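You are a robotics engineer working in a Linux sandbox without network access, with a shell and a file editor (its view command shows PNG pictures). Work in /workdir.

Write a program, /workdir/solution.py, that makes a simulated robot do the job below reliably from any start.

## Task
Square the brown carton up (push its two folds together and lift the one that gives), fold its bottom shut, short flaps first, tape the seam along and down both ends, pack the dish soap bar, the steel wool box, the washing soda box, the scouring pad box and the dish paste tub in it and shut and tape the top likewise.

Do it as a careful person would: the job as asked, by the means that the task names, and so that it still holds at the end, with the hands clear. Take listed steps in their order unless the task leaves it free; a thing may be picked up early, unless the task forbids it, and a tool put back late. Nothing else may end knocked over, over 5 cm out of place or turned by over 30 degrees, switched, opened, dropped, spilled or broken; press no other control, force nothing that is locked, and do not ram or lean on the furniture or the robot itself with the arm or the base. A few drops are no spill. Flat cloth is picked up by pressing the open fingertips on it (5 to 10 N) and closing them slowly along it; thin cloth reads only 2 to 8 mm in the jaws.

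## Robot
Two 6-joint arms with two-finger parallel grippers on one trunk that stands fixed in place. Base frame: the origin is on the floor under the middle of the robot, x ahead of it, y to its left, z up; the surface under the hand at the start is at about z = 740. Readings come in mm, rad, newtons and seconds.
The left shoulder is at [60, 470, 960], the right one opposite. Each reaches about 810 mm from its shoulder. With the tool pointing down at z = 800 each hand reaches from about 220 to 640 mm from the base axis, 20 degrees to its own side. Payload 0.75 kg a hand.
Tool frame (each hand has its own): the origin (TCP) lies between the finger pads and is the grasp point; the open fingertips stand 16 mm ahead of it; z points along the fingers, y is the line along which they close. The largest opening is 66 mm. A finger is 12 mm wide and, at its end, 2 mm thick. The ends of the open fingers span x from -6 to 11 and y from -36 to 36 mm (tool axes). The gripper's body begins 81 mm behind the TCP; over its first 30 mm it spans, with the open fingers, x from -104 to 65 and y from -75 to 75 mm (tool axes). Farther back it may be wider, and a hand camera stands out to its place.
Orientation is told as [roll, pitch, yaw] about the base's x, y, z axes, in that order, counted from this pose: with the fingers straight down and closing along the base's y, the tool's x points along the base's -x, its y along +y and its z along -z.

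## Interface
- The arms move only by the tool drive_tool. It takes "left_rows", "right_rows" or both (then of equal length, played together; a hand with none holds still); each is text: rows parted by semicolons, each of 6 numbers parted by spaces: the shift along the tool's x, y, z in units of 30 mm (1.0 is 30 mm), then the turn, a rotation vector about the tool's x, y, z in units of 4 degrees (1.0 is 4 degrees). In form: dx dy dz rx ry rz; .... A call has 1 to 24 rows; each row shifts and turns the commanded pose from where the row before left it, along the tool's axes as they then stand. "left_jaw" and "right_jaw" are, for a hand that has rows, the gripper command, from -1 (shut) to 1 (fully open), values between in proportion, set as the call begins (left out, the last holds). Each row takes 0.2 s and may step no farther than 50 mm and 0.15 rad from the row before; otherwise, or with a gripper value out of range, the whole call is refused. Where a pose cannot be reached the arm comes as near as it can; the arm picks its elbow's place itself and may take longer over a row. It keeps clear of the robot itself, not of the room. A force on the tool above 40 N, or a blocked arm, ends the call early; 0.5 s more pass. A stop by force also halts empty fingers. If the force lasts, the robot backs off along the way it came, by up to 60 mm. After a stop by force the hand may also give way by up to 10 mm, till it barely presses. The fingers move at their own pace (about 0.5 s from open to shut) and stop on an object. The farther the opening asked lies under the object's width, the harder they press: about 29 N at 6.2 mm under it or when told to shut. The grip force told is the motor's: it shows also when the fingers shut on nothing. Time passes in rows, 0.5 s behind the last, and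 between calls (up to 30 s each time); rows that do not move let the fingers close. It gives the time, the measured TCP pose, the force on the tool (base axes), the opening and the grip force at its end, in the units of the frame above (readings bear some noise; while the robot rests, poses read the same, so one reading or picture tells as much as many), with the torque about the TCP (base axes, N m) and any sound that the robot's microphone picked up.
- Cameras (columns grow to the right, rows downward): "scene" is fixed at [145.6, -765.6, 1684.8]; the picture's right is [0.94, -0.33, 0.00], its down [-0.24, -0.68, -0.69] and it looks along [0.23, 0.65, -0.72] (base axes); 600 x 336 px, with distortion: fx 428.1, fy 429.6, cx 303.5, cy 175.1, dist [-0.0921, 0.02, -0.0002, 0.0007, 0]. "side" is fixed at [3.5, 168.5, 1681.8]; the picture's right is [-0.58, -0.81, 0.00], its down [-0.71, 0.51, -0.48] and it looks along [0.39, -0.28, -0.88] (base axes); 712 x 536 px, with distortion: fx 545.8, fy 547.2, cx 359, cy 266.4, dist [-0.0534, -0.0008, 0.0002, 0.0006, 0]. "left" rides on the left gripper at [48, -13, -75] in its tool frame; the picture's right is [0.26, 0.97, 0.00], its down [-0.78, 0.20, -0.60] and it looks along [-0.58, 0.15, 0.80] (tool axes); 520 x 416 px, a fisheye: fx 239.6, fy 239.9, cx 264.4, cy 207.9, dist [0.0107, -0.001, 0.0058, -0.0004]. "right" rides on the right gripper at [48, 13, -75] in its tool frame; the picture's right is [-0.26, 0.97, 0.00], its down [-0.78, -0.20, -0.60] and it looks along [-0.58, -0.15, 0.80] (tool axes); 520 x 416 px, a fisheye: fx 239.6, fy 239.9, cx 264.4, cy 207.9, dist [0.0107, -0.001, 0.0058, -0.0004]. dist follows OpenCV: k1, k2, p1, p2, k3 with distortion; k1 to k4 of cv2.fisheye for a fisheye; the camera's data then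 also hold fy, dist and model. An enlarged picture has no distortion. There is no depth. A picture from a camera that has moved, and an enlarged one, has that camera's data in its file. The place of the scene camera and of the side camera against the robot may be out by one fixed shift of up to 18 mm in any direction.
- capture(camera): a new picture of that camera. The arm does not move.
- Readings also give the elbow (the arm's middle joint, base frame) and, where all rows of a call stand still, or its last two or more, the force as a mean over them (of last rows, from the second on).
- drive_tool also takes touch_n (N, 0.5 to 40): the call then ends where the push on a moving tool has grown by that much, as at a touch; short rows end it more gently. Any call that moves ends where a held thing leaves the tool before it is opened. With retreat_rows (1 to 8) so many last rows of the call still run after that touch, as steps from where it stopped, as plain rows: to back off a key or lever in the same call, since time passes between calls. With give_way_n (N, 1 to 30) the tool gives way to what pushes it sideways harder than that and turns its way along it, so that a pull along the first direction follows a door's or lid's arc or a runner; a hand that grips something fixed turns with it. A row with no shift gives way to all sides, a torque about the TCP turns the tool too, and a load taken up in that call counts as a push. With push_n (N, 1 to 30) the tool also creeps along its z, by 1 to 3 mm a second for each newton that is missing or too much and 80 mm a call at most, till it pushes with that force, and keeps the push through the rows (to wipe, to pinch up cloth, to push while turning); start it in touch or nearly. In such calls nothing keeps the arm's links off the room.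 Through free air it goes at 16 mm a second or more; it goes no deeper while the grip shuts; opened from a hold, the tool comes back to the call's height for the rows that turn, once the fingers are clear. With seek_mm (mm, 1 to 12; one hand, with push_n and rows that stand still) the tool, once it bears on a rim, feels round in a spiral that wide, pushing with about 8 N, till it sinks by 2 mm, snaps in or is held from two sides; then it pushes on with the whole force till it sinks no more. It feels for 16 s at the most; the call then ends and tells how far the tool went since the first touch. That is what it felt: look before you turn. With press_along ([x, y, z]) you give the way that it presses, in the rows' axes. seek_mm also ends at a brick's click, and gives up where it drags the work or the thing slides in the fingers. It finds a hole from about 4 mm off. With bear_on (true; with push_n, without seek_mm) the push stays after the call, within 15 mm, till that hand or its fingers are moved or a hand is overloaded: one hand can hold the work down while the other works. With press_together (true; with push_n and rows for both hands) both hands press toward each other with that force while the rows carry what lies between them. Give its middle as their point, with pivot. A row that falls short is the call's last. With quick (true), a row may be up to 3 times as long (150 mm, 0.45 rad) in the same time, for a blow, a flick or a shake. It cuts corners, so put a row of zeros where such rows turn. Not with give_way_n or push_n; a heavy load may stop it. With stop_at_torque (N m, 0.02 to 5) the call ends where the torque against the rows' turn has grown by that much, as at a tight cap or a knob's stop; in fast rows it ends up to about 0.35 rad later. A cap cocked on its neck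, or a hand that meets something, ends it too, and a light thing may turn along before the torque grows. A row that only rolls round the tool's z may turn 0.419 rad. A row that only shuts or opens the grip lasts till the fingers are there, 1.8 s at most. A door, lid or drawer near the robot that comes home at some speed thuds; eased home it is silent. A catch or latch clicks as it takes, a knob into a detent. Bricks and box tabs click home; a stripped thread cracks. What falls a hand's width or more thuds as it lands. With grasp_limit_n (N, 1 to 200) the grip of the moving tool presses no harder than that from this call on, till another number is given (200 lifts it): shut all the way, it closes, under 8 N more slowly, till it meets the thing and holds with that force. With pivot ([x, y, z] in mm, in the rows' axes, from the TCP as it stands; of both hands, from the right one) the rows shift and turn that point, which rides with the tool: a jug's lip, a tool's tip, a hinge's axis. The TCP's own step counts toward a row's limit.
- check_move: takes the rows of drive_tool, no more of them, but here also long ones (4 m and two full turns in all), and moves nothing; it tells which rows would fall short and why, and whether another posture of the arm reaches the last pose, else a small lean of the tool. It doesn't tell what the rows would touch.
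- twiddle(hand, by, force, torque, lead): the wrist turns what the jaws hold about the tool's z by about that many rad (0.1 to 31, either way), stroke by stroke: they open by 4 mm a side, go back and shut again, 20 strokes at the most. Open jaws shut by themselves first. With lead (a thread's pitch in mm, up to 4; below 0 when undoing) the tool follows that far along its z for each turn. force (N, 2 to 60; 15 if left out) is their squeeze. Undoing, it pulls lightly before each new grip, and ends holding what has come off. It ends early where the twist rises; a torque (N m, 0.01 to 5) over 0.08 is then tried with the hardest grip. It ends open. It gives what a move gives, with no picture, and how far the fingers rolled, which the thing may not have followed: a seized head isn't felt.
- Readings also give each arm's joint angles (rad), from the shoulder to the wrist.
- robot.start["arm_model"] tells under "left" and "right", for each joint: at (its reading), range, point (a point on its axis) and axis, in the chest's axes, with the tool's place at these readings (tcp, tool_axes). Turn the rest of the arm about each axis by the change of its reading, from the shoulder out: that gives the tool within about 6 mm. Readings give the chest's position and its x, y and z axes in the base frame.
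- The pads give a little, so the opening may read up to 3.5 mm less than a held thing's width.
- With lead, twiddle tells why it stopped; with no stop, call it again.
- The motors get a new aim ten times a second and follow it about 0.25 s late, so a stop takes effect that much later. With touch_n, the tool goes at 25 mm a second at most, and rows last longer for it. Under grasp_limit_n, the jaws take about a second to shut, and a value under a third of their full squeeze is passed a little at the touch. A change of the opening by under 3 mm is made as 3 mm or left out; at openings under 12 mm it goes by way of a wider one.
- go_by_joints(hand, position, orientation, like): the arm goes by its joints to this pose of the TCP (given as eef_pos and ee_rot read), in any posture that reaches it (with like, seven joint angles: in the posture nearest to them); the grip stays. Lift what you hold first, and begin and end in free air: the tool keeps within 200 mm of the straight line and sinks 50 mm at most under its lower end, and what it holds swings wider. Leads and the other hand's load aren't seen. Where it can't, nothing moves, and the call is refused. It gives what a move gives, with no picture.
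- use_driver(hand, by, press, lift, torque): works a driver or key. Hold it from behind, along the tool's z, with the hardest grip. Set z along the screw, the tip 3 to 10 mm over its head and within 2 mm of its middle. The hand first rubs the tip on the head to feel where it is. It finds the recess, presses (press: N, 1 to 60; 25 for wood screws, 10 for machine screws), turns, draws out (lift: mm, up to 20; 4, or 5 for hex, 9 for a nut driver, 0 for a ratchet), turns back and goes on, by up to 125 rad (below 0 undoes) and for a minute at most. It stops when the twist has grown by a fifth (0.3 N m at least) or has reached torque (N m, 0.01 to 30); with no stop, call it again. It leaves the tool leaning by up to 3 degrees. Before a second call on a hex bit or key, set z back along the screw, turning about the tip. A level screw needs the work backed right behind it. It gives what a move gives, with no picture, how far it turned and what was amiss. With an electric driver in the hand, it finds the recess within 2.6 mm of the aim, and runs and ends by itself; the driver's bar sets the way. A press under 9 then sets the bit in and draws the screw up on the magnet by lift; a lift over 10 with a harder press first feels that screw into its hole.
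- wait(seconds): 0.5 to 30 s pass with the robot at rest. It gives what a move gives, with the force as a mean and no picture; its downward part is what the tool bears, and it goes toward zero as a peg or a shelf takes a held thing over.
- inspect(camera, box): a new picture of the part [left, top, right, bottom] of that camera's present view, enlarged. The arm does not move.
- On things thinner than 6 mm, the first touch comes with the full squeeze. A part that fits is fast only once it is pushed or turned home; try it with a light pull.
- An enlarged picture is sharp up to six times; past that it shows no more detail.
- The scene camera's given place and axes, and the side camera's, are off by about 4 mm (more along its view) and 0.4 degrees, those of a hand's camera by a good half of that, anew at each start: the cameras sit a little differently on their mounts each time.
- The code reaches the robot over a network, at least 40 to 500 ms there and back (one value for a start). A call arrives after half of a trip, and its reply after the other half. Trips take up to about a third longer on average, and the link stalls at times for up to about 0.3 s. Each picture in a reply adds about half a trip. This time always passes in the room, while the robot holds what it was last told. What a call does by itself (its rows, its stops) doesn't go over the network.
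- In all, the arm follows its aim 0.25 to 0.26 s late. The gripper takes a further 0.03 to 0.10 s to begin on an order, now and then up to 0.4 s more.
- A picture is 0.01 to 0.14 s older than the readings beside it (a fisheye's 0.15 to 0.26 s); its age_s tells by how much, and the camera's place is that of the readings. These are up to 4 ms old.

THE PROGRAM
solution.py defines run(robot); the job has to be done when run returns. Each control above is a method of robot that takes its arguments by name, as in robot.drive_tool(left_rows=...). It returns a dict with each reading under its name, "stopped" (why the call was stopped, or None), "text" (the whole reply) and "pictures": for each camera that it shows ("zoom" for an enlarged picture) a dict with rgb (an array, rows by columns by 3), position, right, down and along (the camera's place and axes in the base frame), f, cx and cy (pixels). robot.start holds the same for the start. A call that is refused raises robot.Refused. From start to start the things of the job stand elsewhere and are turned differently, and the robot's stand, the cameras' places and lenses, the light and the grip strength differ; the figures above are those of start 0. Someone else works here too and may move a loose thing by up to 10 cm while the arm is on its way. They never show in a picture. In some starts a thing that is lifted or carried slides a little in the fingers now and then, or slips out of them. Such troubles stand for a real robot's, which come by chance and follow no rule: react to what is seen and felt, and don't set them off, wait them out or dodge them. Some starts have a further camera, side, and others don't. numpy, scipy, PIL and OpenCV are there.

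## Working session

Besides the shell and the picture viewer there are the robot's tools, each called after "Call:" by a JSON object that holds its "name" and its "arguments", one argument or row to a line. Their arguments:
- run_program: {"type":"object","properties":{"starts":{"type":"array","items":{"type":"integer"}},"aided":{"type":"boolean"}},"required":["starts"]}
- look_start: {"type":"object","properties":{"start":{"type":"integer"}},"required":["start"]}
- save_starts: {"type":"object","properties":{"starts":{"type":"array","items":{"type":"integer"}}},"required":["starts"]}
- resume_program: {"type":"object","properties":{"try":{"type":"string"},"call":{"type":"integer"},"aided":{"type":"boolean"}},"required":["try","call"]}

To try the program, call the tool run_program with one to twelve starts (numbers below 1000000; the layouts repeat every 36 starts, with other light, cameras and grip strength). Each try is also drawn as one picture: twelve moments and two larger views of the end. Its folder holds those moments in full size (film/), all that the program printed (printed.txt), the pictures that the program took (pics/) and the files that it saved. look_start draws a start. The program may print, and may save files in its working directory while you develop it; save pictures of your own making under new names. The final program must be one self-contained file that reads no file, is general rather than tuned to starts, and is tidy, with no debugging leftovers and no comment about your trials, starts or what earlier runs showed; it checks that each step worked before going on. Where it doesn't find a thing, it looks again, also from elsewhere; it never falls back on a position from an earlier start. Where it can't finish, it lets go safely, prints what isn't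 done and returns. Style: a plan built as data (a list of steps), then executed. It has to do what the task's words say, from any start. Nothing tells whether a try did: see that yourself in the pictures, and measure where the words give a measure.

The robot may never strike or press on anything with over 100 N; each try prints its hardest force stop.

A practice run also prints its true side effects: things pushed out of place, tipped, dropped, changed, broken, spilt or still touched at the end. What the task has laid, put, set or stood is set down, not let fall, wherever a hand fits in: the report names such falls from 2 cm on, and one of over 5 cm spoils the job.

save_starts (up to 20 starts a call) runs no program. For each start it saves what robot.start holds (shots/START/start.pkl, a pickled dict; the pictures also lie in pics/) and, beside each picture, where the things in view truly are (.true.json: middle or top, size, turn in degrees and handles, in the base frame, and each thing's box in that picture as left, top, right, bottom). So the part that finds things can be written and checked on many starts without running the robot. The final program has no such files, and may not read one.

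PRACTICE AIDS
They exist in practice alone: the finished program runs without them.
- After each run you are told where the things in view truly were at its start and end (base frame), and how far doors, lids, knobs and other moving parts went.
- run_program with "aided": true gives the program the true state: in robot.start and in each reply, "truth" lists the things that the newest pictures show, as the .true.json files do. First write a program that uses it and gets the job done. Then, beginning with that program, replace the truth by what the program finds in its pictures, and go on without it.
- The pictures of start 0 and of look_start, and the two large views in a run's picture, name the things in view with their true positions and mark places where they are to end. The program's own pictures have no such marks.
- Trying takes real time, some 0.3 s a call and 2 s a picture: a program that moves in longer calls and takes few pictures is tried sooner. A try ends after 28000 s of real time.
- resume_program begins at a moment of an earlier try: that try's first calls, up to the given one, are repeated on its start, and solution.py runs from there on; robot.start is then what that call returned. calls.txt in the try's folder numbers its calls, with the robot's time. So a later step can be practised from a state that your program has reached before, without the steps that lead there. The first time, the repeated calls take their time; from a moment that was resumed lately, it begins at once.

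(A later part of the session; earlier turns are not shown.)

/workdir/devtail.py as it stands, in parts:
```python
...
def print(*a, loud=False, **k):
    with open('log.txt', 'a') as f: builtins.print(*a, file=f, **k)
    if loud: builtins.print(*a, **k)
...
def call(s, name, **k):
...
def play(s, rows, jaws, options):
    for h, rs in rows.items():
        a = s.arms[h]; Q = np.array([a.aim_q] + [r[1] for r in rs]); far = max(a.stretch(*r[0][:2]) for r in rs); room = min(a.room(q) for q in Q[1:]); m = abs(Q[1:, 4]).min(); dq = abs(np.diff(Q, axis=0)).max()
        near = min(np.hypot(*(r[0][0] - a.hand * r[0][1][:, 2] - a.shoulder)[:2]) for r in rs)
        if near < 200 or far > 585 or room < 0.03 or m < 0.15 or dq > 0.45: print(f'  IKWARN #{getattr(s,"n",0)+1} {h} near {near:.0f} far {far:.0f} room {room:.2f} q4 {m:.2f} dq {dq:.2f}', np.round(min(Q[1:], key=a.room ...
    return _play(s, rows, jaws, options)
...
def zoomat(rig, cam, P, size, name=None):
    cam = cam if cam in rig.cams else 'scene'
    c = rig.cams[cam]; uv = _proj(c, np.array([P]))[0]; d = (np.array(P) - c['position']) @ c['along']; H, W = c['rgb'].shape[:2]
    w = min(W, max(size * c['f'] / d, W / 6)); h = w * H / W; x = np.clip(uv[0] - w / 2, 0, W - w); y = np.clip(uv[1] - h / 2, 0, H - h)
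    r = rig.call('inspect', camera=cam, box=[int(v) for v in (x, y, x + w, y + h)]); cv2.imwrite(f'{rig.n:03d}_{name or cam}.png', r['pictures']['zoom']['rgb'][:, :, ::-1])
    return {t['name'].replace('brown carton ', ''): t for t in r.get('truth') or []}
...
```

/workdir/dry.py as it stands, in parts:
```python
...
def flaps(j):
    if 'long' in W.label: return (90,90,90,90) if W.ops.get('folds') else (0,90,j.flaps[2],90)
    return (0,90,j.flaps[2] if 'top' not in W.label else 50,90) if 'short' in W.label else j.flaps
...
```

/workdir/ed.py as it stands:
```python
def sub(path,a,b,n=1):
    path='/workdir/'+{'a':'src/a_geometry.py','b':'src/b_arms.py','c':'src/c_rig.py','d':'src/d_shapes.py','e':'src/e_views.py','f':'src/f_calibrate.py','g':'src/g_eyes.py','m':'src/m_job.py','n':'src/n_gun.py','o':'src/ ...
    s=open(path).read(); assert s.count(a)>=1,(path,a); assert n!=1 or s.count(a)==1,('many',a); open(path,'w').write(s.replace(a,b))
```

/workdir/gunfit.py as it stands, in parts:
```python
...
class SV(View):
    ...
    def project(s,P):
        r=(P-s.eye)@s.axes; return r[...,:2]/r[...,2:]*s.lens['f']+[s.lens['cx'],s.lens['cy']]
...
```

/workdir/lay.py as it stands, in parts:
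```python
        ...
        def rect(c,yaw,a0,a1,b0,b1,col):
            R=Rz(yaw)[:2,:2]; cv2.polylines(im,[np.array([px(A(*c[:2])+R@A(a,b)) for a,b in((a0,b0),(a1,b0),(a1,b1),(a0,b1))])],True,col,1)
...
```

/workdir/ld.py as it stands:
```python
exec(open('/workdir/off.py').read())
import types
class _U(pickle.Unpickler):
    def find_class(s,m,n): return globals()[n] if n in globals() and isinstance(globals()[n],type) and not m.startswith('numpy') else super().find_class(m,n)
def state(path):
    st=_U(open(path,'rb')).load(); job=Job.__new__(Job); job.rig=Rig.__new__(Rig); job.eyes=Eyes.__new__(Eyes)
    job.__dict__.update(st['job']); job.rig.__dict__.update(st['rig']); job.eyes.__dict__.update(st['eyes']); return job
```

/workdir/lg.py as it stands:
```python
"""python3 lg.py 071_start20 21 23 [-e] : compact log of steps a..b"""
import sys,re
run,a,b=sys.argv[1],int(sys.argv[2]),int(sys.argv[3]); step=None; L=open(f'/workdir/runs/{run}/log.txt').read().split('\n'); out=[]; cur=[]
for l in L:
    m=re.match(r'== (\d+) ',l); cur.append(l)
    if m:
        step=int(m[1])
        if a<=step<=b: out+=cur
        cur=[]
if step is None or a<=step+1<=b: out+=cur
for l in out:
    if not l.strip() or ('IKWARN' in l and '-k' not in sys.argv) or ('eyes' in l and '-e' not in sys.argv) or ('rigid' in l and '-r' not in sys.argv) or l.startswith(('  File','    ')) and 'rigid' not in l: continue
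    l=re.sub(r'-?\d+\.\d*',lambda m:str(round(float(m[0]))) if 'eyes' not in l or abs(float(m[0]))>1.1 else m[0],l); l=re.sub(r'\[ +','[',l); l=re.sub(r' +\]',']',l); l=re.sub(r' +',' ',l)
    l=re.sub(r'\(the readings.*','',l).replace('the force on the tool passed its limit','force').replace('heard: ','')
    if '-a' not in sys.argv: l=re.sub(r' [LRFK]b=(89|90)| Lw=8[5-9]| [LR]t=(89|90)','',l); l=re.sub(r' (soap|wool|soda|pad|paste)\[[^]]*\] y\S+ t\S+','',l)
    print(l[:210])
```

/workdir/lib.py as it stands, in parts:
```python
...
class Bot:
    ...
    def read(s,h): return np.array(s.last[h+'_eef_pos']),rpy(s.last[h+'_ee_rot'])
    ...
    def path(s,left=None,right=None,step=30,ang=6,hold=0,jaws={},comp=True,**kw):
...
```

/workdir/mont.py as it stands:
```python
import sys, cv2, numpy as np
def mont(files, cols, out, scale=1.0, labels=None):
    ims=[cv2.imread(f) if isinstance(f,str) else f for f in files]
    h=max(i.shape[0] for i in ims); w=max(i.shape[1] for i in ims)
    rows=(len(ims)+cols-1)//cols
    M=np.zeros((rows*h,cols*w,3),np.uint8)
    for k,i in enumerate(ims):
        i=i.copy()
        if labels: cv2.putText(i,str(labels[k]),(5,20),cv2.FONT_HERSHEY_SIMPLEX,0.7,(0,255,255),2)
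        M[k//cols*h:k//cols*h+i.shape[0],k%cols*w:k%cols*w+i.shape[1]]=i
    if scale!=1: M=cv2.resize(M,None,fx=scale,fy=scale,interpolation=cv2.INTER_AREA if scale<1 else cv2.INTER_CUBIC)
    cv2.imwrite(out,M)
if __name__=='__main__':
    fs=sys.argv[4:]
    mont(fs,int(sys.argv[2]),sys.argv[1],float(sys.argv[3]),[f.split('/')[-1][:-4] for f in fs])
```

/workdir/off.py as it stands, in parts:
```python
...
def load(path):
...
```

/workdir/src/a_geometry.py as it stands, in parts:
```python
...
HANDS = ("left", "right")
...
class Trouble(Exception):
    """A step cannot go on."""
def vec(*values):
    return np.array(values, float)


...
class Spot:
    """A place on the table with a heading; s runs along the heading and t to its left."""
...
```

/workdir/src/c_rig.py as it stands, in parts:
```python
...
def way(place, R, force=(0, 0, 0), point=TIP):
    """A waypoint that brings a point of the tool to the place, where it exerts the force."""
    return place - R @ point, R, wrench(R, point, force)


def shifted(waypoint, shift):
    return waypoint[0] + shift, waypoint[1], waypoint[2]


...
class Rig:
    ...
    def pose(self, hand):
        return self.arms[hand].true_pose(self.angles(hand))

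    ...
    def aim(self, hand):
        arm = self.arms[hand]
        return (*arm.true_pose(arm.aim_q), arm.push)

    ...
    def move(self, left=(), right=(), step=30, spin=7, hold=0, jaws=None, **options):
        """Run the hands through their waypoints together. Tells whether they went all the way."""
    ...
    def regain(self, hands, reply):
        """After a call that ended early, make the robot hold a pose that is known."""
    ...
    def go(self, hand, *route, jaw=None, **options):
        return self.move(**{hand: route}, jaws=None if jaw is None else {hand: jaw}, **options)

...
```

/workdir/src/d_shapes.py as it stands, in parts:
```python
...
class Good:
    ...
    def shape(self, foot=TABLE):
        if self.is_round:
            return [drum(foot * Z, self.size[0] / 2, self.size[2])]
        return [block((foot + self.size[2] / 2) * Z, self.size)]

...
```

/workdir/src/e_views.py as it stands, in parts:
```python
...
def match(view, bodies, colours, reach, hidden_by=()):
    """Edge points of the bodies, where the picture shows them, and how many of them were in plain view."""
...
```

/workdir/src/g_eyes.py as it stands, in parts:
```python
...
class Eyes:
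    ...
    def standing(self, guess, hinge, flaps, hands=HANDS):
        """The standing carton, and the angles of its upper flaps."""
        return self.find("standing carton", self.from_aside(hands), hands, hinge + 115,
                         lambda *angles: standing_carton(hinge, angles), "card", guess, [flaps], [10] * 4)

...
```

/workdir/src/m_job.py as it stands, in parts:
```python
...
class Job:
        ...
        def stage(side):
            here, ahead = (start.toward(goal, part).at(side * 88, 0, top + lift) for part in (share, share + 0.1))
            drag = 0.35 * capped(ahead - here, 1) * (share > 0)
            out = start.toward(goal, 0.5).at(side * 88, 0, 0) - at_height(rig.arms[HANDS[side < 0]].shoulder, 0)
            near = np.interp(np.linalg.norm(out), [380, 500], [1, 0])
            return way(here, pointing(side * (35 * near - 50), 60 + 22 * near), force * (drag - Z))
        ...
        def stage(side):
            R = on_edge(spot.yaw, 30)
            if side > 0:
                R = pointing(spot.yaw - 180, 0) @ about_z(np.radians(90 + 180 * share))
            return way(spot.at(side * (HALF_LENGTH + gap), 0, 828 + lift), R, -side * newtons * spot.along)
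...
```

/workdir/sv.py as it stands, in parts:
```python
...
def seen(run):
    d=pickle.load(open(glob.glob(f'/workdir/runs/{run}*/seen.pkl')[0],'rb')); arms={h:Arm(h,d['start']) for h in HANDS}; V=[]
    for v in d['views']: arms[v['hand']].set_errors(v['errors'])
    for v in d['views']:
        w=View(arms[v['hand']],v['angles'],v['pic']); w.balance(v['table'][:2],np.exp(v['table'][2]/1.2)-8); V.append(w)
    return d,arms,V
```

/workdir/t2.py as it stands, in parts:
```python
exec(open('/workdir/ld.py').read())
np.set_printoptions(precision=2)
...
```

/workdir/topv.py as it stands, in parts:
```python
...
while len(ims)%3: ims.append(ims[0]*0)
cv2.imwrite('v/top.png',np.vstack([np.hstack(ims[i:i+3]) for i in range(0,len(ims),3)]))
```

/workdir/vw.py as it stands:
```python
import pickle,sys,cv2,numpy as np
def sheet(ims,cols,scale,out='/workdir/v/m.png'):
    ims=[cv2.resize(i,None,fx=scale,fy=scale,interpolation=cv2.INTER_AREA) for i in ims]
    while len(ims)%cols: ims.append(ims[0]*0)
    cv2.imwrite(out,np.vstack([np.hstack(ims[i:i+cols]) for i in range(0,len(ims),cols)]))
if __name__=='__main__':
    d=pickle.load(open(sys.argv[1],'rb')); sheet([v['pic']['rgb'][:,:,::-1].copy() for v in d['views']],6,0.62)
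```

```bash
cd /workdir; cat > tp.py <<'E'
"""python3 tp.py RUN... : one line per taping pass"""
import sys,re,glob
for pat in sys.argv[1:]:
  for f in sorted(glob.glob(f'/workdir/runs/{pat}*/log.txt')):
    out=[]; on=False
    for l in open(f):
        if re.match(r'== \d+ take the tape gun',l): on=True; out=[]; continue
        if not on: continue
        if 'heard' in l or 'stopped' in l: out.append(''.join(w[0].upper() for w in re.findall(r'rip|snap|stopped',l.replace('stopped','Xstopped')) if w!='stopped')+('!' if 'stopped' in l else ''))
        m=re.match(r'\s+rigid\[(.*?)\] lean (\S+)',l)
        if m: v=[round(float(x)) for x in m[1].split()]; out.append(f'({v[0]},{v[2]})')
        if l.startswith(('==','TROUBLE')): print(f.split('/')[-2][4:],l.split()[1],' '.join(out)[:420]); on=False
E
python3 tp.py 071
```

```text
start0 9 (-133,-31) (-101,-52) (-90,1) (-87,-53) (-76,0) (-75,-54) RR (-64,-1) (-100,30) RR (-45,16) RR R (44,15) RR R (130,1) (138,29) R (101,15) (100,-18) S (216,-11)
start0 23 (-131,-32) R (-98,-53) SR (-91,-1) (-95,30) SR (-39,14) RR RR (50,13) RR R (130,2) (140,27) R (114,6) (112,-22) S (218,-12)
start15 9 (-131,-29) (-100,-61) R (-98,-11) (-96,24) R (-38,10) RR RR (49,9) RRR (131,-1) (139,27) (104,9) (100,-17) (92,10) (91,-16) (83,10) SR (80,-17) R S (216,-11)
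start20 9 (-137,-16) (-99,-61) R (-97,-14) (-96,22) SR (-38,10) RR R (46,9) RRR (131,-2) (139,30) (103,12) (99,-17) (92,12) (89,-16) (82,13) R (79,-16) R S (217,-12)
start20 23 (-134,-15) (-104,-59) (-93,-16) (-91,-61) (-84,-14) (-82,-60) (-75,-13) (-96,22) (-63,10) (-92,24) (-56,-6) (-90,25) (-57,-15) (37,-5) (-43,30) (52,-12) (-43,30) (54,-21) (118,11) (33,34) (126,-3) (34,31) (132,-15) (136,22) (108,26) (101,-34) (100,4) (96,-32) (92,4) (90,-31) (210,-12)
start24 9 (-136,-11) (-93,-102) ! (-100,-106) ! (-90,-99) ! (-93,-87) (-71,-56) ! (-82,-61) (-90,23) R (-69,-9) R S (59,-14) (-46,30) (59,-27) (-46,30) (60,-37) (125,-5) (32,31) (128,-16) (33,30) (132,-27) (132,28) (92,7) (91,-49) (84,6) (82,-47) (73,8) (72,-47) (210,-15)
start32 9 (-136,-13) (-99,-60) RR (-97,-15) (-94,19) R (-38,10) RR R (48,9) RR R (129,-10) (133,22) R (115,-1) R (112,-55) S (215,-18)
start32 23 ! (70,56) ! (-18,64) ! (-28,79) ! (-26,80) ! (-21,86) ! (-19,87) ! (-15,91) ! (-17,94) ! (-12,98) ! (-1,97) ! (-6,97) ! (1,96) ! (-9,97) ! (-10,19) (-53,42) (51,-12) (-55,41) (52,-21) (114,-4) (24,33) (116,-13) (23,36) (119,-24) (119,24) (79,3) (78,-44) (71,-11) (69,-63) (63,-11) (60,-63) (208,-22)
start33 9 (-137,-15) (-96,-61) (-94,-17) (-81,-60) RR (-81,-18) (-95,19) R (-42,13) RR R (44,11) R R (124,-8) (131,21) (91,12) (88,-21) R (103,-2) (103,-50) S (212,-18)
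start33 23 (-138,-18) R (-99,-55) SRR (-92,-4) (-94,26) R (-41,11) RR RR (41,9) R R (122,-7) (129,22) R (109,0) RSR (108,-52) S (209,-23)
start4 9 (-137,-21) (-96,-62) RR (-95,-15) (-94,19) R (-40,13) RR RR (43,13) RR R (129,-4) (135,24) R (116,-1) R (114,-55) S (215,-14)
start5 9 (-136,-22) (-95,-62) R (-94,-19) (-94,18) SR (-36,10) RR R (50,10) RR R (130,-13) (133,20) R (108,-33) (106,-60) S (213,-22)
start5 23 (-132,-25) R (-97,-64) SR (-96,-19) (-95,16) SR (-40,11) RR RR (38,9) RR R (126,-9) (130,21) RSR! (104,-40) (101,-27) R! (103,-72)
start9 9 (-133,-18) (-101,-59) R (-99,-11) (-97,23) R (-37,11) RR RR (47,10) RR R (129,-3) (134,26) (97,12) (96,-18) (87,12) (85,-17) R (78,11) R (76,-17) R S (214,-16)
```

```bash
cd /workdir
cat > rect.py <<'E'
import sys,pickle,cv2,numpy as np
sys.path.insert(0,'/workdir'); import lib
ims=[]; K=.3
xs,ys=np.arange(900,200,-1/K),np.arange(300,-720,-1/K); G=np.stack(np.meshgrid(xs,ys,[755],indexing='ij'),-1)[:,:,0]
for l in map(int,sys.argv[1:]):
    S=pickle.load(open(f'shots/{l}/start.pkl','rb')); P=S['pictures']; c=P.get('side',P['scene']); uv=lib.project(c,G.reshape(-1,3)).reshape(*G.shape[:2],2).astype(np.float32)
    im=cv2.remap(c['rgb'][:,:,::-1].copy(),uv,None,cv2.INTER_LINEAR); cv2.circle(im,(int(770*K),int(840*K)),int(650*K),(0,0,255)); cv2.line(im,(int(500*K),0),(int(500*K),999),(255,0,0)); cv2.putText(im,str(l),(3,15),0,.5,(0,255,255),2); ims.append(im)
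while len(ims)%5: ims.append(ims[0]*0)
cv2.imwrite('v/top.png',np.vstack([np.hstack(ims[i:i+5]) for i in range(0,len(ims),5)]))
E
python3 rect.py 24 33 15 10 14 34 8 1 13 32 12 25 31 0 2 16 18 21 27 35 26 30 7 6 20
```

```text
(no output)
```

View /workdir/v/top.png

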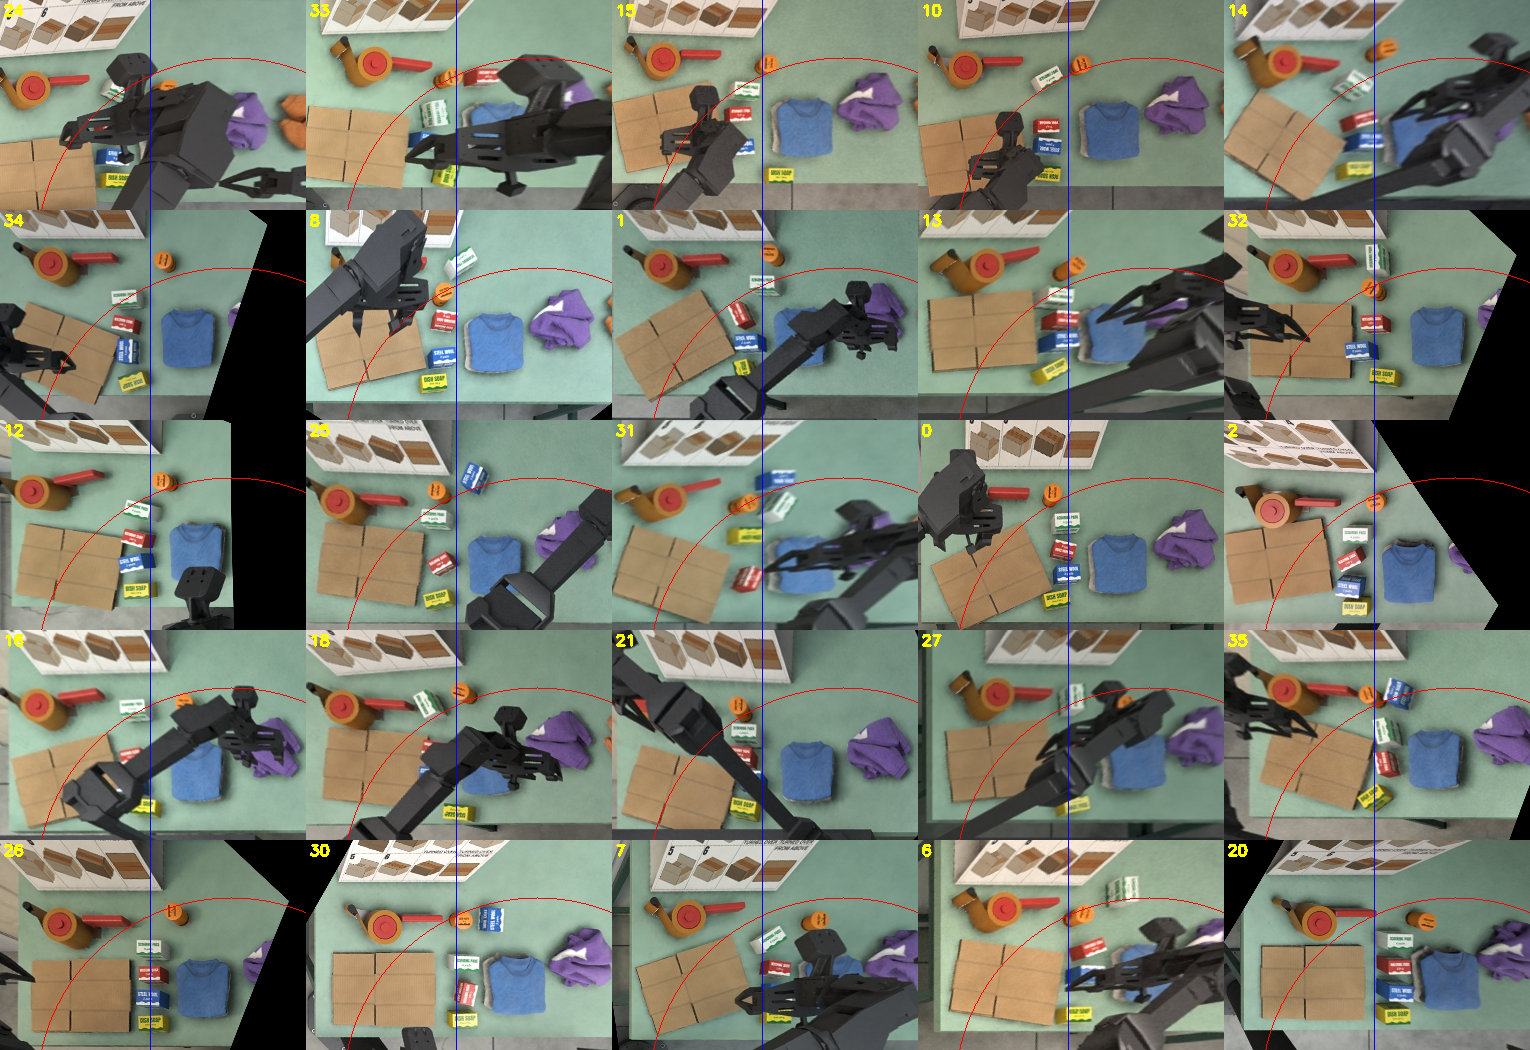

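```bash
cd /workdir; R=runs/071_start15; python3 mont.py v/m.png 2 0.7 $R/316_n_taken.png $R/328_n_taken.png; python3 - <<'E'
import pickle,glob,numpy as np,sys
exec(open('/workdir/ld.py').read())
for f in sorted(glob.glob('/workdir/runs/071*/state_*.pkl')):
    pass
for d in sorted(glob.glob('/workdir/runs/071*')):
    import re
    print(d[-8:], [re.sub(r'.*r\[',' [',re.sub(r' box.*| [LRFK][tbw]=\S+','',l)).strip() for l in open(d+'/log.txt') if ' taken:' in l][:6])
E
```

```text
1_start0 ['[ 299.3 -136.3  760.4] d[ 0.9  0.9 -0.5] F[-2. -2.  3.]', '[ 281.1 -228.8  761.4] d[-0.6  0.6  0.3] F[ 4.  3. -1.]', '[ 549.3 -162.3  768.4] d[-2.   0.5 -0.7] F[-8. -3.  3.]', '[ 470.8 -160.9  766.4] d[ 0.7  0.3 -0.6] F[-0.  0.  5.]', '[ 387.5 -171.6  770.6] d[ 1.7 -0.7 -0.4] F[1. 0. 8.]', '[ 605.  -163.9  763.3] d[-0.1  0.2 -1.7] F[12.  7.  0.]']
1_start1 []
_start15 ['[ 303.2 -222.6  762.8] d[ 5.2 -1.   1.8] F[ 3.  2. 19.]', '[ 307.4 -263.6  760.7] d[ 0.7  0.8 -0.3] F[-4. -3.  3.]']
_start20 ['[ 345.9 -229.   760.7] d[ 1.   0.3 -0.3] F[2. 0. 4.]', '[ 589.3 -230.8  770.7] d[ 1.  -0.4  1.7] F[6. 1. 0.]', '[ 508.2 -234.5  766.8] d[ 1.4  0.1 -0.2] F[-5. -1.  2.]', '[ 429.9 -232.1  772.4] d[2.8 0.  1.5] F[-0.  1. -0.]', '[ 653.1 -342.6  767.7] d[2.6 1.1 2.7] F[ 8.  2. -0.]']
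_start24 []
_start32 ['[ 332.  -224.1  760.2] d[ 0.   0.7 -0.8] F[-6. -2.  3.]', '[ 686. -250.  767.] d[-0.2  0.5 -2. ] F[11.  4. -0.]', '[ 503.8 -203.3  766.4] d[ 1.1 -0.1 -0.6] F[2. 1. 5.]', '[ 398.3 -205.9  772.3] d[ 0.9 -0.   1.3] F[-0. -0. -0.]', '[ 591.4 -226.7  764. ] d[-0.8 -0.2 -1. ] F[1. 1. 6.]']
_start33 ['[ 348.2 -169.5  762.1] d[-0.1 -0.1  1.1] F[-1.  1.  6.]', '[ 521.7 -124.2  769.1] d[-1.1  0.1  0.2] F[4. 4. 0.]', '[ 615.5 -264.2  766.2] d[ 0.3 -0.5 -0.8] F[ 8.  2. -0.]', '[ 428.8 -104.5  770.4] d[ 0.9 -0.1 -0.6] F[ 0. -0.  4.]', '[ 617.5 -170.7  764.7] d[ 0.7  1.7 -0.3] F[3. 2. 1.]']
1_start4 ['[ 280.7 -279.6  759.9] d[-1.8  0.3 -1.1] F[1. 0. 5.]', '[ 532.  -283.9  768.7] d[ 1.1 -0.1 -0.3] F[-3. -0.  4.]', '[ 453.3 -265.3  766.8] d[ 2.1 -0.8 -0.2] F[-5. -2.  1.]', '[ 361.2 -287.2  770. ] d[ 0.4 -0.  -1. ] F[-6. -2.  4.]', '[ 610.3 -331.   763.6] d[-0.4  0.5 -1.4] F[-1. -0.  6.]']
1_start5 ['[ 368.  -224.3  760.2] d[-0.1 -1.  -0.8] F[ 6.  3. -0.]', '[ 620.8 -252.7  769. ] d[ 0.4 -0.  -0. ] F[10.  1. -0.]', '[ 540.8 -230.5  766.2] d[-0.1 -0.1 -0.9] F[-1. -0.  6.]', '[ 463.1 -224.4  771.2] d[ 0.7 -1.   0.2] F[-1. -0.  0.]', '[ 669.  -305.5  764.8] d[-1.2  0.8 -0.2] F[-14.  -4.   1.]']
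1_start9 ['[ 303.  -249.5  760.8] d[ 1.2 -0.3 -0.2] F[-0. -2.  0.]', '[ 556.  -242.4  767.4] d[-1.4  0.2 -1.6] F[-3. -1.  3.]', '[ 618.4 -271.6  767.1] d[1.4 1.  0.1] F[-11.  -3.   3.]', '[ 388.7 -257.5  770.6] d[-0.9  0.2 -0.4] F[3. 0. 1.]', '[ 673.2 -301.9  765.1] d[1.3 0.2 0.1] F[-8. -2.  2.]']
```

View /workdir/v/m.png

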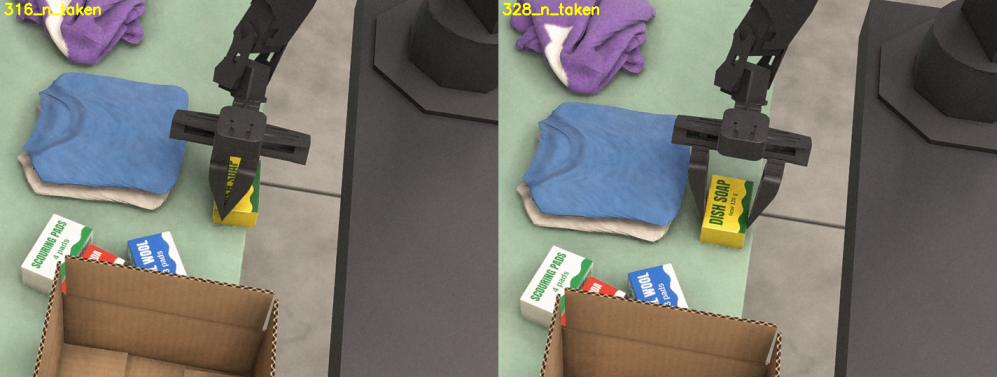

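```bash
cd /workdir; python3 - <<'E'
exec(open('/workdir/off.py').read())
S=pickle.load(open('/workdir/runs/071_start0/seen.pkl','rb'))
f=[f for f in S['finds'] if f[0]=='held gun'][0]
ims=[S['views'][i]['pic']['rgb'][:,:,::-1] for i in f[2]]
import glob
a=cv2.imread(glob.glob('/workdir/runs/071_start0/*n_tilted.png')[0]); b=cv2.imread(glob.glob('/workdir/runs/071_start0/*n_lying.png')[0])
cv2.imwrite('/workdir/v/m.png',np.vstack([np.hstack(ims),np.hstack([cv2.resize(x,(520,392)) for x in (a,b)])]))
E
ls runs/04[45]*/ | head -60 | tr '\n' ' '
```

```text
runs/044_start20/: 163_zside.pkl 163_zside.png 166_zscene.pkl 166_zscene.png 168_zscene.pkl 168_zscene.png 170_zscene.pkl 170_zscene.png 173_zscene.pkl 173_zscene.png 175_zscene.pkl 175_zscene.png 178_zscene.pkl 178_zscene.png 180_zscene.pkl 180_zscene.png 184_zscene.pkl 184_zscene.png 186_zscene.pkl 186_zscene.png 189_zscene.pkl 189_zscene.png 191_zscene.pkl 191_zscene.png 195_zscene.pkl 195_zscene.png 197_zscene.pkl 197_zscene.png 200_zscene.pkl 200_zscene.png 202_zscene.pkl 202_zscene.png 204_zscene.pkl 204_zscene.png calls.txt film film.png pics printed.txt solution.py  runs/045_start20/: 163_zside.pkl 163_zside.png 167_zscene.pkl 167_zscene.png 169_zscene.pkl 169_zscene.png 171_zscene.pkl 171_zscene.png 173_zscene.pkl 173_zscene.png 175_zscene.pkl 175_zscene.png 178_zside.pkl 178_zside.png 180_zside.pkl 180_zside.png 182_zside.pkl 
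```

View /workdir/v/m.png

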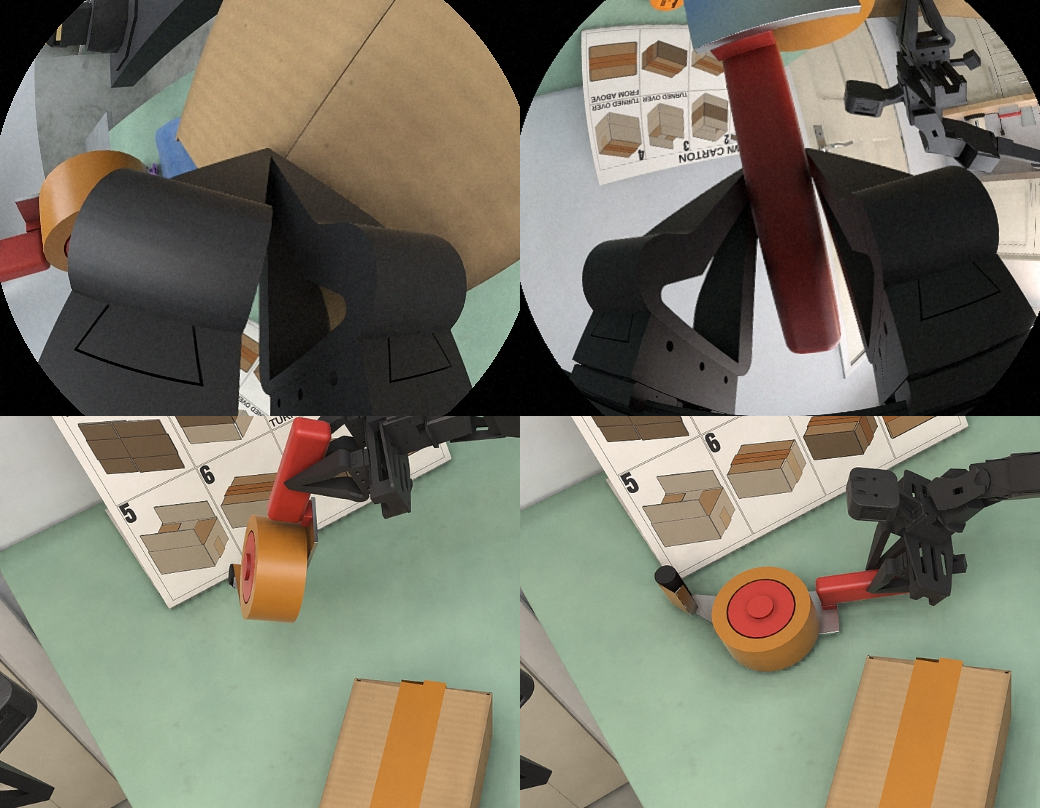

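```bash
cd /workdir; cp -r src src_071; cat ed.py
python3 - <<'E'
from ed import sub
# ---- rig: stops raise
sub('a','''class Trouble(Exception):
    """A step cannot go on."""
''','''class Trouble(Exception):
    """A step cannot go on."""


def require(condition, complaint):
    if not condition:
        raise Trouble(complaint)
''')
sub('c','''"""Run the hands through their waypoints together. Tells whether they went all the way."""''','''"""Run the hands through their waypoints together. A stop on the way is a trouble."""''')
sub('c','''        return self.play({hand: found[1:]''','''        self.play({hand: found[1:]''')
sub('c','''                self.regain(rows, reply)
                return False
        return True
''','''                self.regain(rows, reply)
                return require(not reply["stopped"], f"a move was stopped: {reply['stopped']}")
''')
sub('c','''            try:
                self.call("go_by_joints", hand=hand, position=list(self.now[hand + "_eef_pos"]),
                          orientation=list(self.now[hand + "_ee_rot"]), like=list(self.now[hand + "_joint angles"]))
            except self.robot.Refused:
                pass
''','''            with suppress(self.robot.Refused):
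                self.call("go_by_joints", hand=hand, position=list(self.now[hand + "_eef_pos"]),
                          orientation=list(self.now[hand + "_ee_rot"]), like=list(self.now[hand + "_joint angles"]))
''')
sub('a','import cv2\n','from contextlib import suppress\n\nimport cv2\n')
for a in ('self.move(**{hand: route}, jaws=None','self.move(**{hand: [stage(side)','self.go(hand, shifted(self.aim(hand), by)','self.go(hand, self.aim(hand), jaw=width'):
    sub('c','return '+a,a)
# ---- eyes
sub('g','''        """Fit a model to the views; its first three values are its pose. Gives nothing if it does not fit."""''','''        """Fit a model, whose first three values are its pose, to the views. Gives how well it fits (0 to 1), and the values."""''')
sub('g','''        return (Spot(values[:2], values[2]), values[3:]) if share > 0.65 and count > 40 else None
''','''        return share * (count > 40), values
''')
sub('g','''                for variant in variants:
                    found = self.fit(name, views, model, colours, vec(*guess.centre[:2], guess.yaw, *variant), spreads, span, turns)
                    if found:
                        return found
''','''                best = 0, None
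                for variant in variants:
                    if best[0] < 0.85:
                        fit = self.fit(name, views, model, colours, vec(*guess.centre[:2], guess.yaw, *variant), spreads, span, turns)
                        best = max(best, fit, key=lambda pair: pair[0])
                if best[0] > 0.7:
                    return Spot(best[1][:2], best[1][2]), best[1][3:]
''')
sub('g','''    def standing(self, guess, hinge, flaps, hands=HANDS):
        """The standing carton, and the angles of its upper flaps."""''','''    def standing(self, guess, hinge, variants, hands):
        """The standing carton, and the angles of its upper flaps, which are expected near one of the variants."""''')
sub('g','"card", guess, [flaps], [10] * 4)','"card", guess, variants, [10] * 4)')
E
grep -h "eyes.*\(standing carton\|lying carton\|flat carton\|tape gun\)" runs/07[01]*/log.txt | python3 -c "
import sys,re,collections
D=collections.defaultdict(list)
for l in sys.stdin:
    m=re.match(r'\s*eyes #\d+ (.*?): \[(.*)\] (\S+) (\d+)',l); D[m[1],len(m[2].split(','))].append((float(m[3]),int(m[4])))
for k,v in D.items(): print(k,len(v),sorted(v)[:26])"; grep -h "pinched\|turned:" runs/071*/log.txt | head -3; grep -n "grasp_force" runs/071_start0/calls.txt | head -2
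```

```text
def sub(path,a,b,n=1):
    path='/workdir/'+{'a':'src/a_geometry.py','b':'src/b_arms.py','c':'src/c_rig.py','d':'src/d_shapes.py','e':'src/e_views.py','f':'src/f_calibrate.py','g':'src/g_eyes.py','m':'src/m_job.py','n':'src/n_gun.py','o':'src/o_pack.py','z':'src/z_plan.py'}.get(path,path)
    s=open(path).read(); assert s.count(a)>=1,(path,a); assert n!=1 or s.count(a)==1,('many',a); open(path,'w').write(s.replace(a,b))
('flat carton', 3) 42 [(0.94, 474), (0.95, 513), (0.96, 477), (0.96, 501), (0.96, 501), (0.97, 481), (0.97, 502), (0.97, 502), (0.98, 470), (0.99, 469), (0.99, 488), (0.99, 497), (0.99, 507), (0.99, 518), (0.99, 519), (0.99, 520), (0.99, 532), (0.99, 536), (1.0, 450), (1.0, 457), (1.0, 477), (1.0, 481), (1.0, 487), (1.0, 489), (1.0, 489), (1.0, 491)]
('lying carton', 4) 41 [(0.81, 398), (0.84, 464), (0.85, 409), (0.86, 456), (0.88, 393), (0.88, 449), (0.88, 456), (0.88, 472), (0.9, 441), (0.91, 412), (0.91, 479), (0.91, 487), (0.92, 491), (0.92, 499), (0.93, 474), (0.93, 474), (0.94, 489), (0.95, 428), (0.96, 462), (0.98, 406), (0.98, 438), (0.98, 447), (0.98, 451), (0.98, 515), (0.99, 478), (0.99, 511)]
('standing carton', 7) 157 [(0.03, 11), (0.04, 31), (0.26, 80), (0.27, 180), (0.31, 80), (0.31, 84), (0.34, 89), (0.35, 51), (0.35, 55), (0.37, 90), (0.39, 74), (0.6, 85), (0.63, 104), (0.66, 90), (0.72, 97), (0.73, 180), (0.73, 181), (0.75, 126), (0.75, 166), (0.75, 167), (0.75, 190), (0.76, 121), (0.76, 178), (0.77, 127), (0.77, 180), (0.79, 196)]
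('tape gun', 3) 81 [(0.0, 0), (0.0, 0), (0.0, 0), (0.0, 0), (0.47, 34), (0.5, 31), (0.5, 60), (0.5, 60), (0.5, 60), (0.5, 60), (0.5, 60), (0.5, 60), (0.51, 60), (0.93, 108), (0.94, 108), (0.94, 109), (0.95, 108), (0.96, 114), (0.96, 114), (0.96, 116), (0.96, 116), (0.97, 115), (0.97, 116), (0.97, 116), (0.97, 117), (0.97, 117)]
#138 turned: l[372.  106.6 953.3] d[-0.1 -1.3  0.2] F[ 1. -3.  9.] Lb=89 Rb=89 box[340.5  26.5 861. ] 136
#279 turned: l[280.7  70.9 884. ] d[ 0.6 -0.9  0.3] F[ 0.  0. -4.] Fb=90 Lb=90 box[308.5  -7.5 794. ] 179 tilt91
#433 turned: l[446.3  40.5 882.1] d[-0.5  0.5 -1.7] F[0. 1. 1.] Fb=90 Lb=90 box[371.    0.5 792. ] 89 soda[ -2 -26 762] y1 t0 paste[  0 -29 799] y-29 t0 pad[-58 -17 766] y2 t0 wool[-70 -22 805] y2 t0 soap[ 56 -14 762] y0 t0
```

```bash
cd /workdir; for s in 5 0 33 32; do python3 lg.py 071_start$s 21 21 -e | grep -v "==" | cut -c1-150; done; for s in 5 20 9 4 24; do python3 lg.py 071_start$s 7 7 | grep "turned\|folded" | cut -c1-150; done
```

```text
#501 turned: l[432 108 884] d[-1 0 0] F[-7 6 0] Kt=52 Rt=88 box[411 35 792] 137
#508 right folded: l[434 108 884] d[1 0 3] F[-3 2 16] r[374 38 847] d[2 -4 2] F[-8 -12 19] Kt=90 box[412 36 792] 137
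 eyes #512 standing carton: [410, 35, 136, -0.83, 90, 91, 91] 0.99 183
#518 left folded: l[458 15 843] d[-2 3 -3] F[0 0 15] r[374 41 847] d[2 -2 2] F[-5 -6 18] Kt=90 Ft=90 box[413 37 792] 137
#522 held: l[441 -6 843] d[-2 4 -1] F[10 -9 7] r[340 3 953] d[1 -1 3] F[3 8 -2] Kt=90 Ft=88 box[412 38 792] 137
 eyes #524 standing carton: [410, 36, 137, 90, 90, 90, 90] 0.98 157
#471 turned: l[371 108 884] d[-1 0 0] F[-6 7 0] Kt=52 Lt=88 box[341 26 794] 136
#478 right folded: l[373 107 882] d[1 -1 1] F[-3 4 14] r[313 42 847] d[2 -1 1] F[-8 -14 20] Kt=90 box[343 24 792] 136
 eyes #482 standing carton: [348, 35, 136, 0.82, 90, 91, 90] 0.98 187
#487 left folded: l[397 13 842] d[-1 1 -3] F[4 -1 18] r[314 43 847] d[2 1 1] F[-4 -8 19] Kt=90 Ft=90 box[344 26 792] 135
#491 held: l[382 -8 843] d[1 2 -2] F[10 -9 5] r[275 6 950] d[-2 1 -1] F[3 7 -2] Kt=90 Ft=88 box[344 27 792] 135
 eyes #493 standing carton: [349, 36, 137, 90, 90, 90, 90] 1.01 167
#536 turned: l[394 109 884] d[1 1 0] F[7 -6 0] Kt=52 box[369 34 792] 137
#542 right folded: l[394 109 883] d[0 1 3] F[4 -2 10] r[333 40 847] d[1 -3 1] F[-8 -16 21] Kt=90 box[369 34 792] 137
 eyes #546 standing carton: [370, 35, 137, 0.89, 90, 89, 90] 0.99 199
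#550 left folded: l[422 16 843] d[1 4 -3] F[5 1 21] r[334 42 847] d[2 -1 1] F[-4 -9 19] Kt=90 Ft=90 box[370 35 792] 136
#554 held: l[406 -7 843] d[2 2 -1] F[8 -8 8] r[300 3 952] d[1 -1 2] F[2 6 -2] Kt=90 Ft=88 box[370 36 792] 136
 eyes #556 standing carton: [370, 34, 138, 91, 90, 90, 90] 1.01 173
#454 turned: l[393 108 883] d[0 0 -1] F[0 -2 -7] Kt=52 box[364 36 792] 137
#459 right folded: l[395 112 882] d[2 4 1] F[1 3 5] r[330 41 847] d[-2 -1 1] F[-9 -17 23] Kt=90 box[367 40 792] 137
 eyes #463 standing carton: [369, 38, 136, 0.33, 90, 90, 90] 0.98 196
#468 left folded: l[417 17 842] d[-2 3 -4] F[0 0 16] r[332 43 847] d[0 1 1] F[-5 -9 20] Kt=90 Ft=90 box[368 42 792] 136
#472 held: l[400 -3 842] d[-2 4 -2] F[8 -8 5] r[296 8 950] d[-2 0 -1] F[2 8 -2] Kt=90 Ft=87 box[368 43 792] 136
 eyes #474 standing carton: [369, 39, 136, 90, 90, 90, 90] 1.0 159
#169 turned: l[432 108 954] d[0 0 1] F[-7 7 -3] box[408 40 862] 138 tilt89
#174 right folded: l[444 117 950] d[10 9 0] F[4 8 15] r[374 41 916] d[2 -2 1] F[-7 -10 20] Kb=4 box[420 51 861] 138 tilt91
#184 left folded: l[459 26 912] d[-3 1 -3] F[-1 -3 10] r[376 42 916] d[4 0 1] F[-1 -3 18] Kt=9 box[418 48 861] 138
#121 turned: l[395 109 952] d[0 1 -1] F[7 -5 0] box[364 39 862] 137
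#128 right folded: l[400 116 950] d[4 8 0] F[3 4 4] r[333 42 916] d[-1 0 1] F[-3 -4 19] Kb=3 box[370 47 861] 137
#138 left folded: l[424 27 911] d[2 1 -4] F[6 1 21] r[334 42 916] d[0 0 0] F[-2 -3 17] box[371 48 861] 137
#150 turned: l[371 108 954] d[-1 0 1] F[-6 8 -3] box[342 38 863] 137 tilt89
#157 right folded: l[379 113 950] d[6 5 0] F[4 5 14] r[311 42 917] d[0 0 2] F[-5 -3 19] Kb=3 box[350 44 861] 137
#167 left folded: l[397 21 914] d[-1 2 -1] F[0 3 18] r[313 42 916] d[2 0 1] F[-1 -1 19] Kt=5 box[346 40 861] 136
#127 turned: l[372 109 952] d[0 1 -1] F[5 -7 -2] box[346 43 863] 137 tilt89
#134 right folded: l[378 118 949] d[6 10 -1] F[5 2 6] r[312 42 916] d[1 0 1] F[-5 -7 19] Kb=3 box[352 52 861] 138
#144 left folded: l[399 31 913] d[0 2 -2] F[6 0 23] r[313 43 916] d[2 0 1] F[-1 -2 18] Kt=8 box[352 52 861] 138
#139 turned: l[372 161 954] d[0 -1 1] F[5 -5 1] box[338 94 862] 137
#144 right folded: l[374 164 954] d[1 2 4] F[4 -3 12] r[312 99 915] d[1 2 0] F[-2 -2 22] Ft=6 box[340 98 861] 137
#151 left folded: l[394 72 914] d[1 1 -1] F[6 -1 24] r[313 99 915] d[2 2 0] F[-1 -3 19] box[337 95 861] 137
```

```bash
cd /workdir; python3 - <<'E'
import re,glob,pickle
E=pickle.load(open('edges.pkl','rb'))
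for f in sorted(glob.glob('runs/0[67]*/log.txt')):
    for l in open(f):
        if 'survey:' in l:
            s=int(f.split('start')[1].split('/')[0]); v=l.split()[-2:]
            try: print(f[5:8],s,E[s%36],round(float(v[0])),round(float(v[1])),end=' | ')
            except: pass
E
sed -n 36,46p src/f_calibrate.py
```

```text
065 0 (220, 325) 234 286 | 065 1 (270, 325) 274 332 | 065 20 (270, 225) 276 226 | 065 24 (220, 375) 228 372 | 065 26 (220, 275) 230 282 | 065 33 (270, 325) 274 328 | 069 0 (220, 325) 234 286 | 069 1 (270, 325) 272 332 | 069 20 (270, 225) 276 226 | 069 24 (220, 375) 228 372 | 069 33 (270, 325) 274 328 | 069 4 (220, 175) 220 172 | 069 5 (270, 225) 314 222 | 069 9 (220, 175) 228 176 | 070 0 (220, 325) 234 288 | 070 1 (270, 325) 274 332 | 070 10 (270, 325) 276 330 | 070 15 (270, 325) 270 326 | 070 20 (270, 225) 278 224 | 070 22 (270, 225) 280 228 | 070 24 (220, 375) 228 372 | 070 32 (270, 225) 274 224 | 070 33 (270, 325) 274 328 | 070 4 (220, 175) 220 174 | 070 5 (270, 225) 314 222 | 070 9 (220, 175) 228 176 | 071 0 (220, 325) 234 286 | 071 1 (270, 325) 274 332 | 071 15 (270, 325) 270 326 | 071 20 (270, 225) 276 226 | 071 24 (220, 375) 228 372 | 071 32 (270, 225) 274 224 | 071 33 (270, 325) 274 328 | 071 4 (220, 175) 222 172 | 071 5 (270, 225) 314 224 | 071 9 (220, 175) 228 176 |     return values[34:].reshape(-1, 3), (tally[:, 0] / tally[:, 1]).min()


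def table_edge(views, out, distances, along):
    """How far in the direction out the table reaches, looked for at these distances and over that stretch."""
    grid = distances[:, None, None] * out + along[:, None] * np.cross(out, Z) + TABLE * Z
    drop = sum(np.nansum(view.share("table", grid - 5 * out) - view.share("table", grid + 5 * out), axis=1)
               - np.nansum(view.share("card", grid + 5 * out), axis=1) for view in views)
    return distances[drop.argmax()]
```

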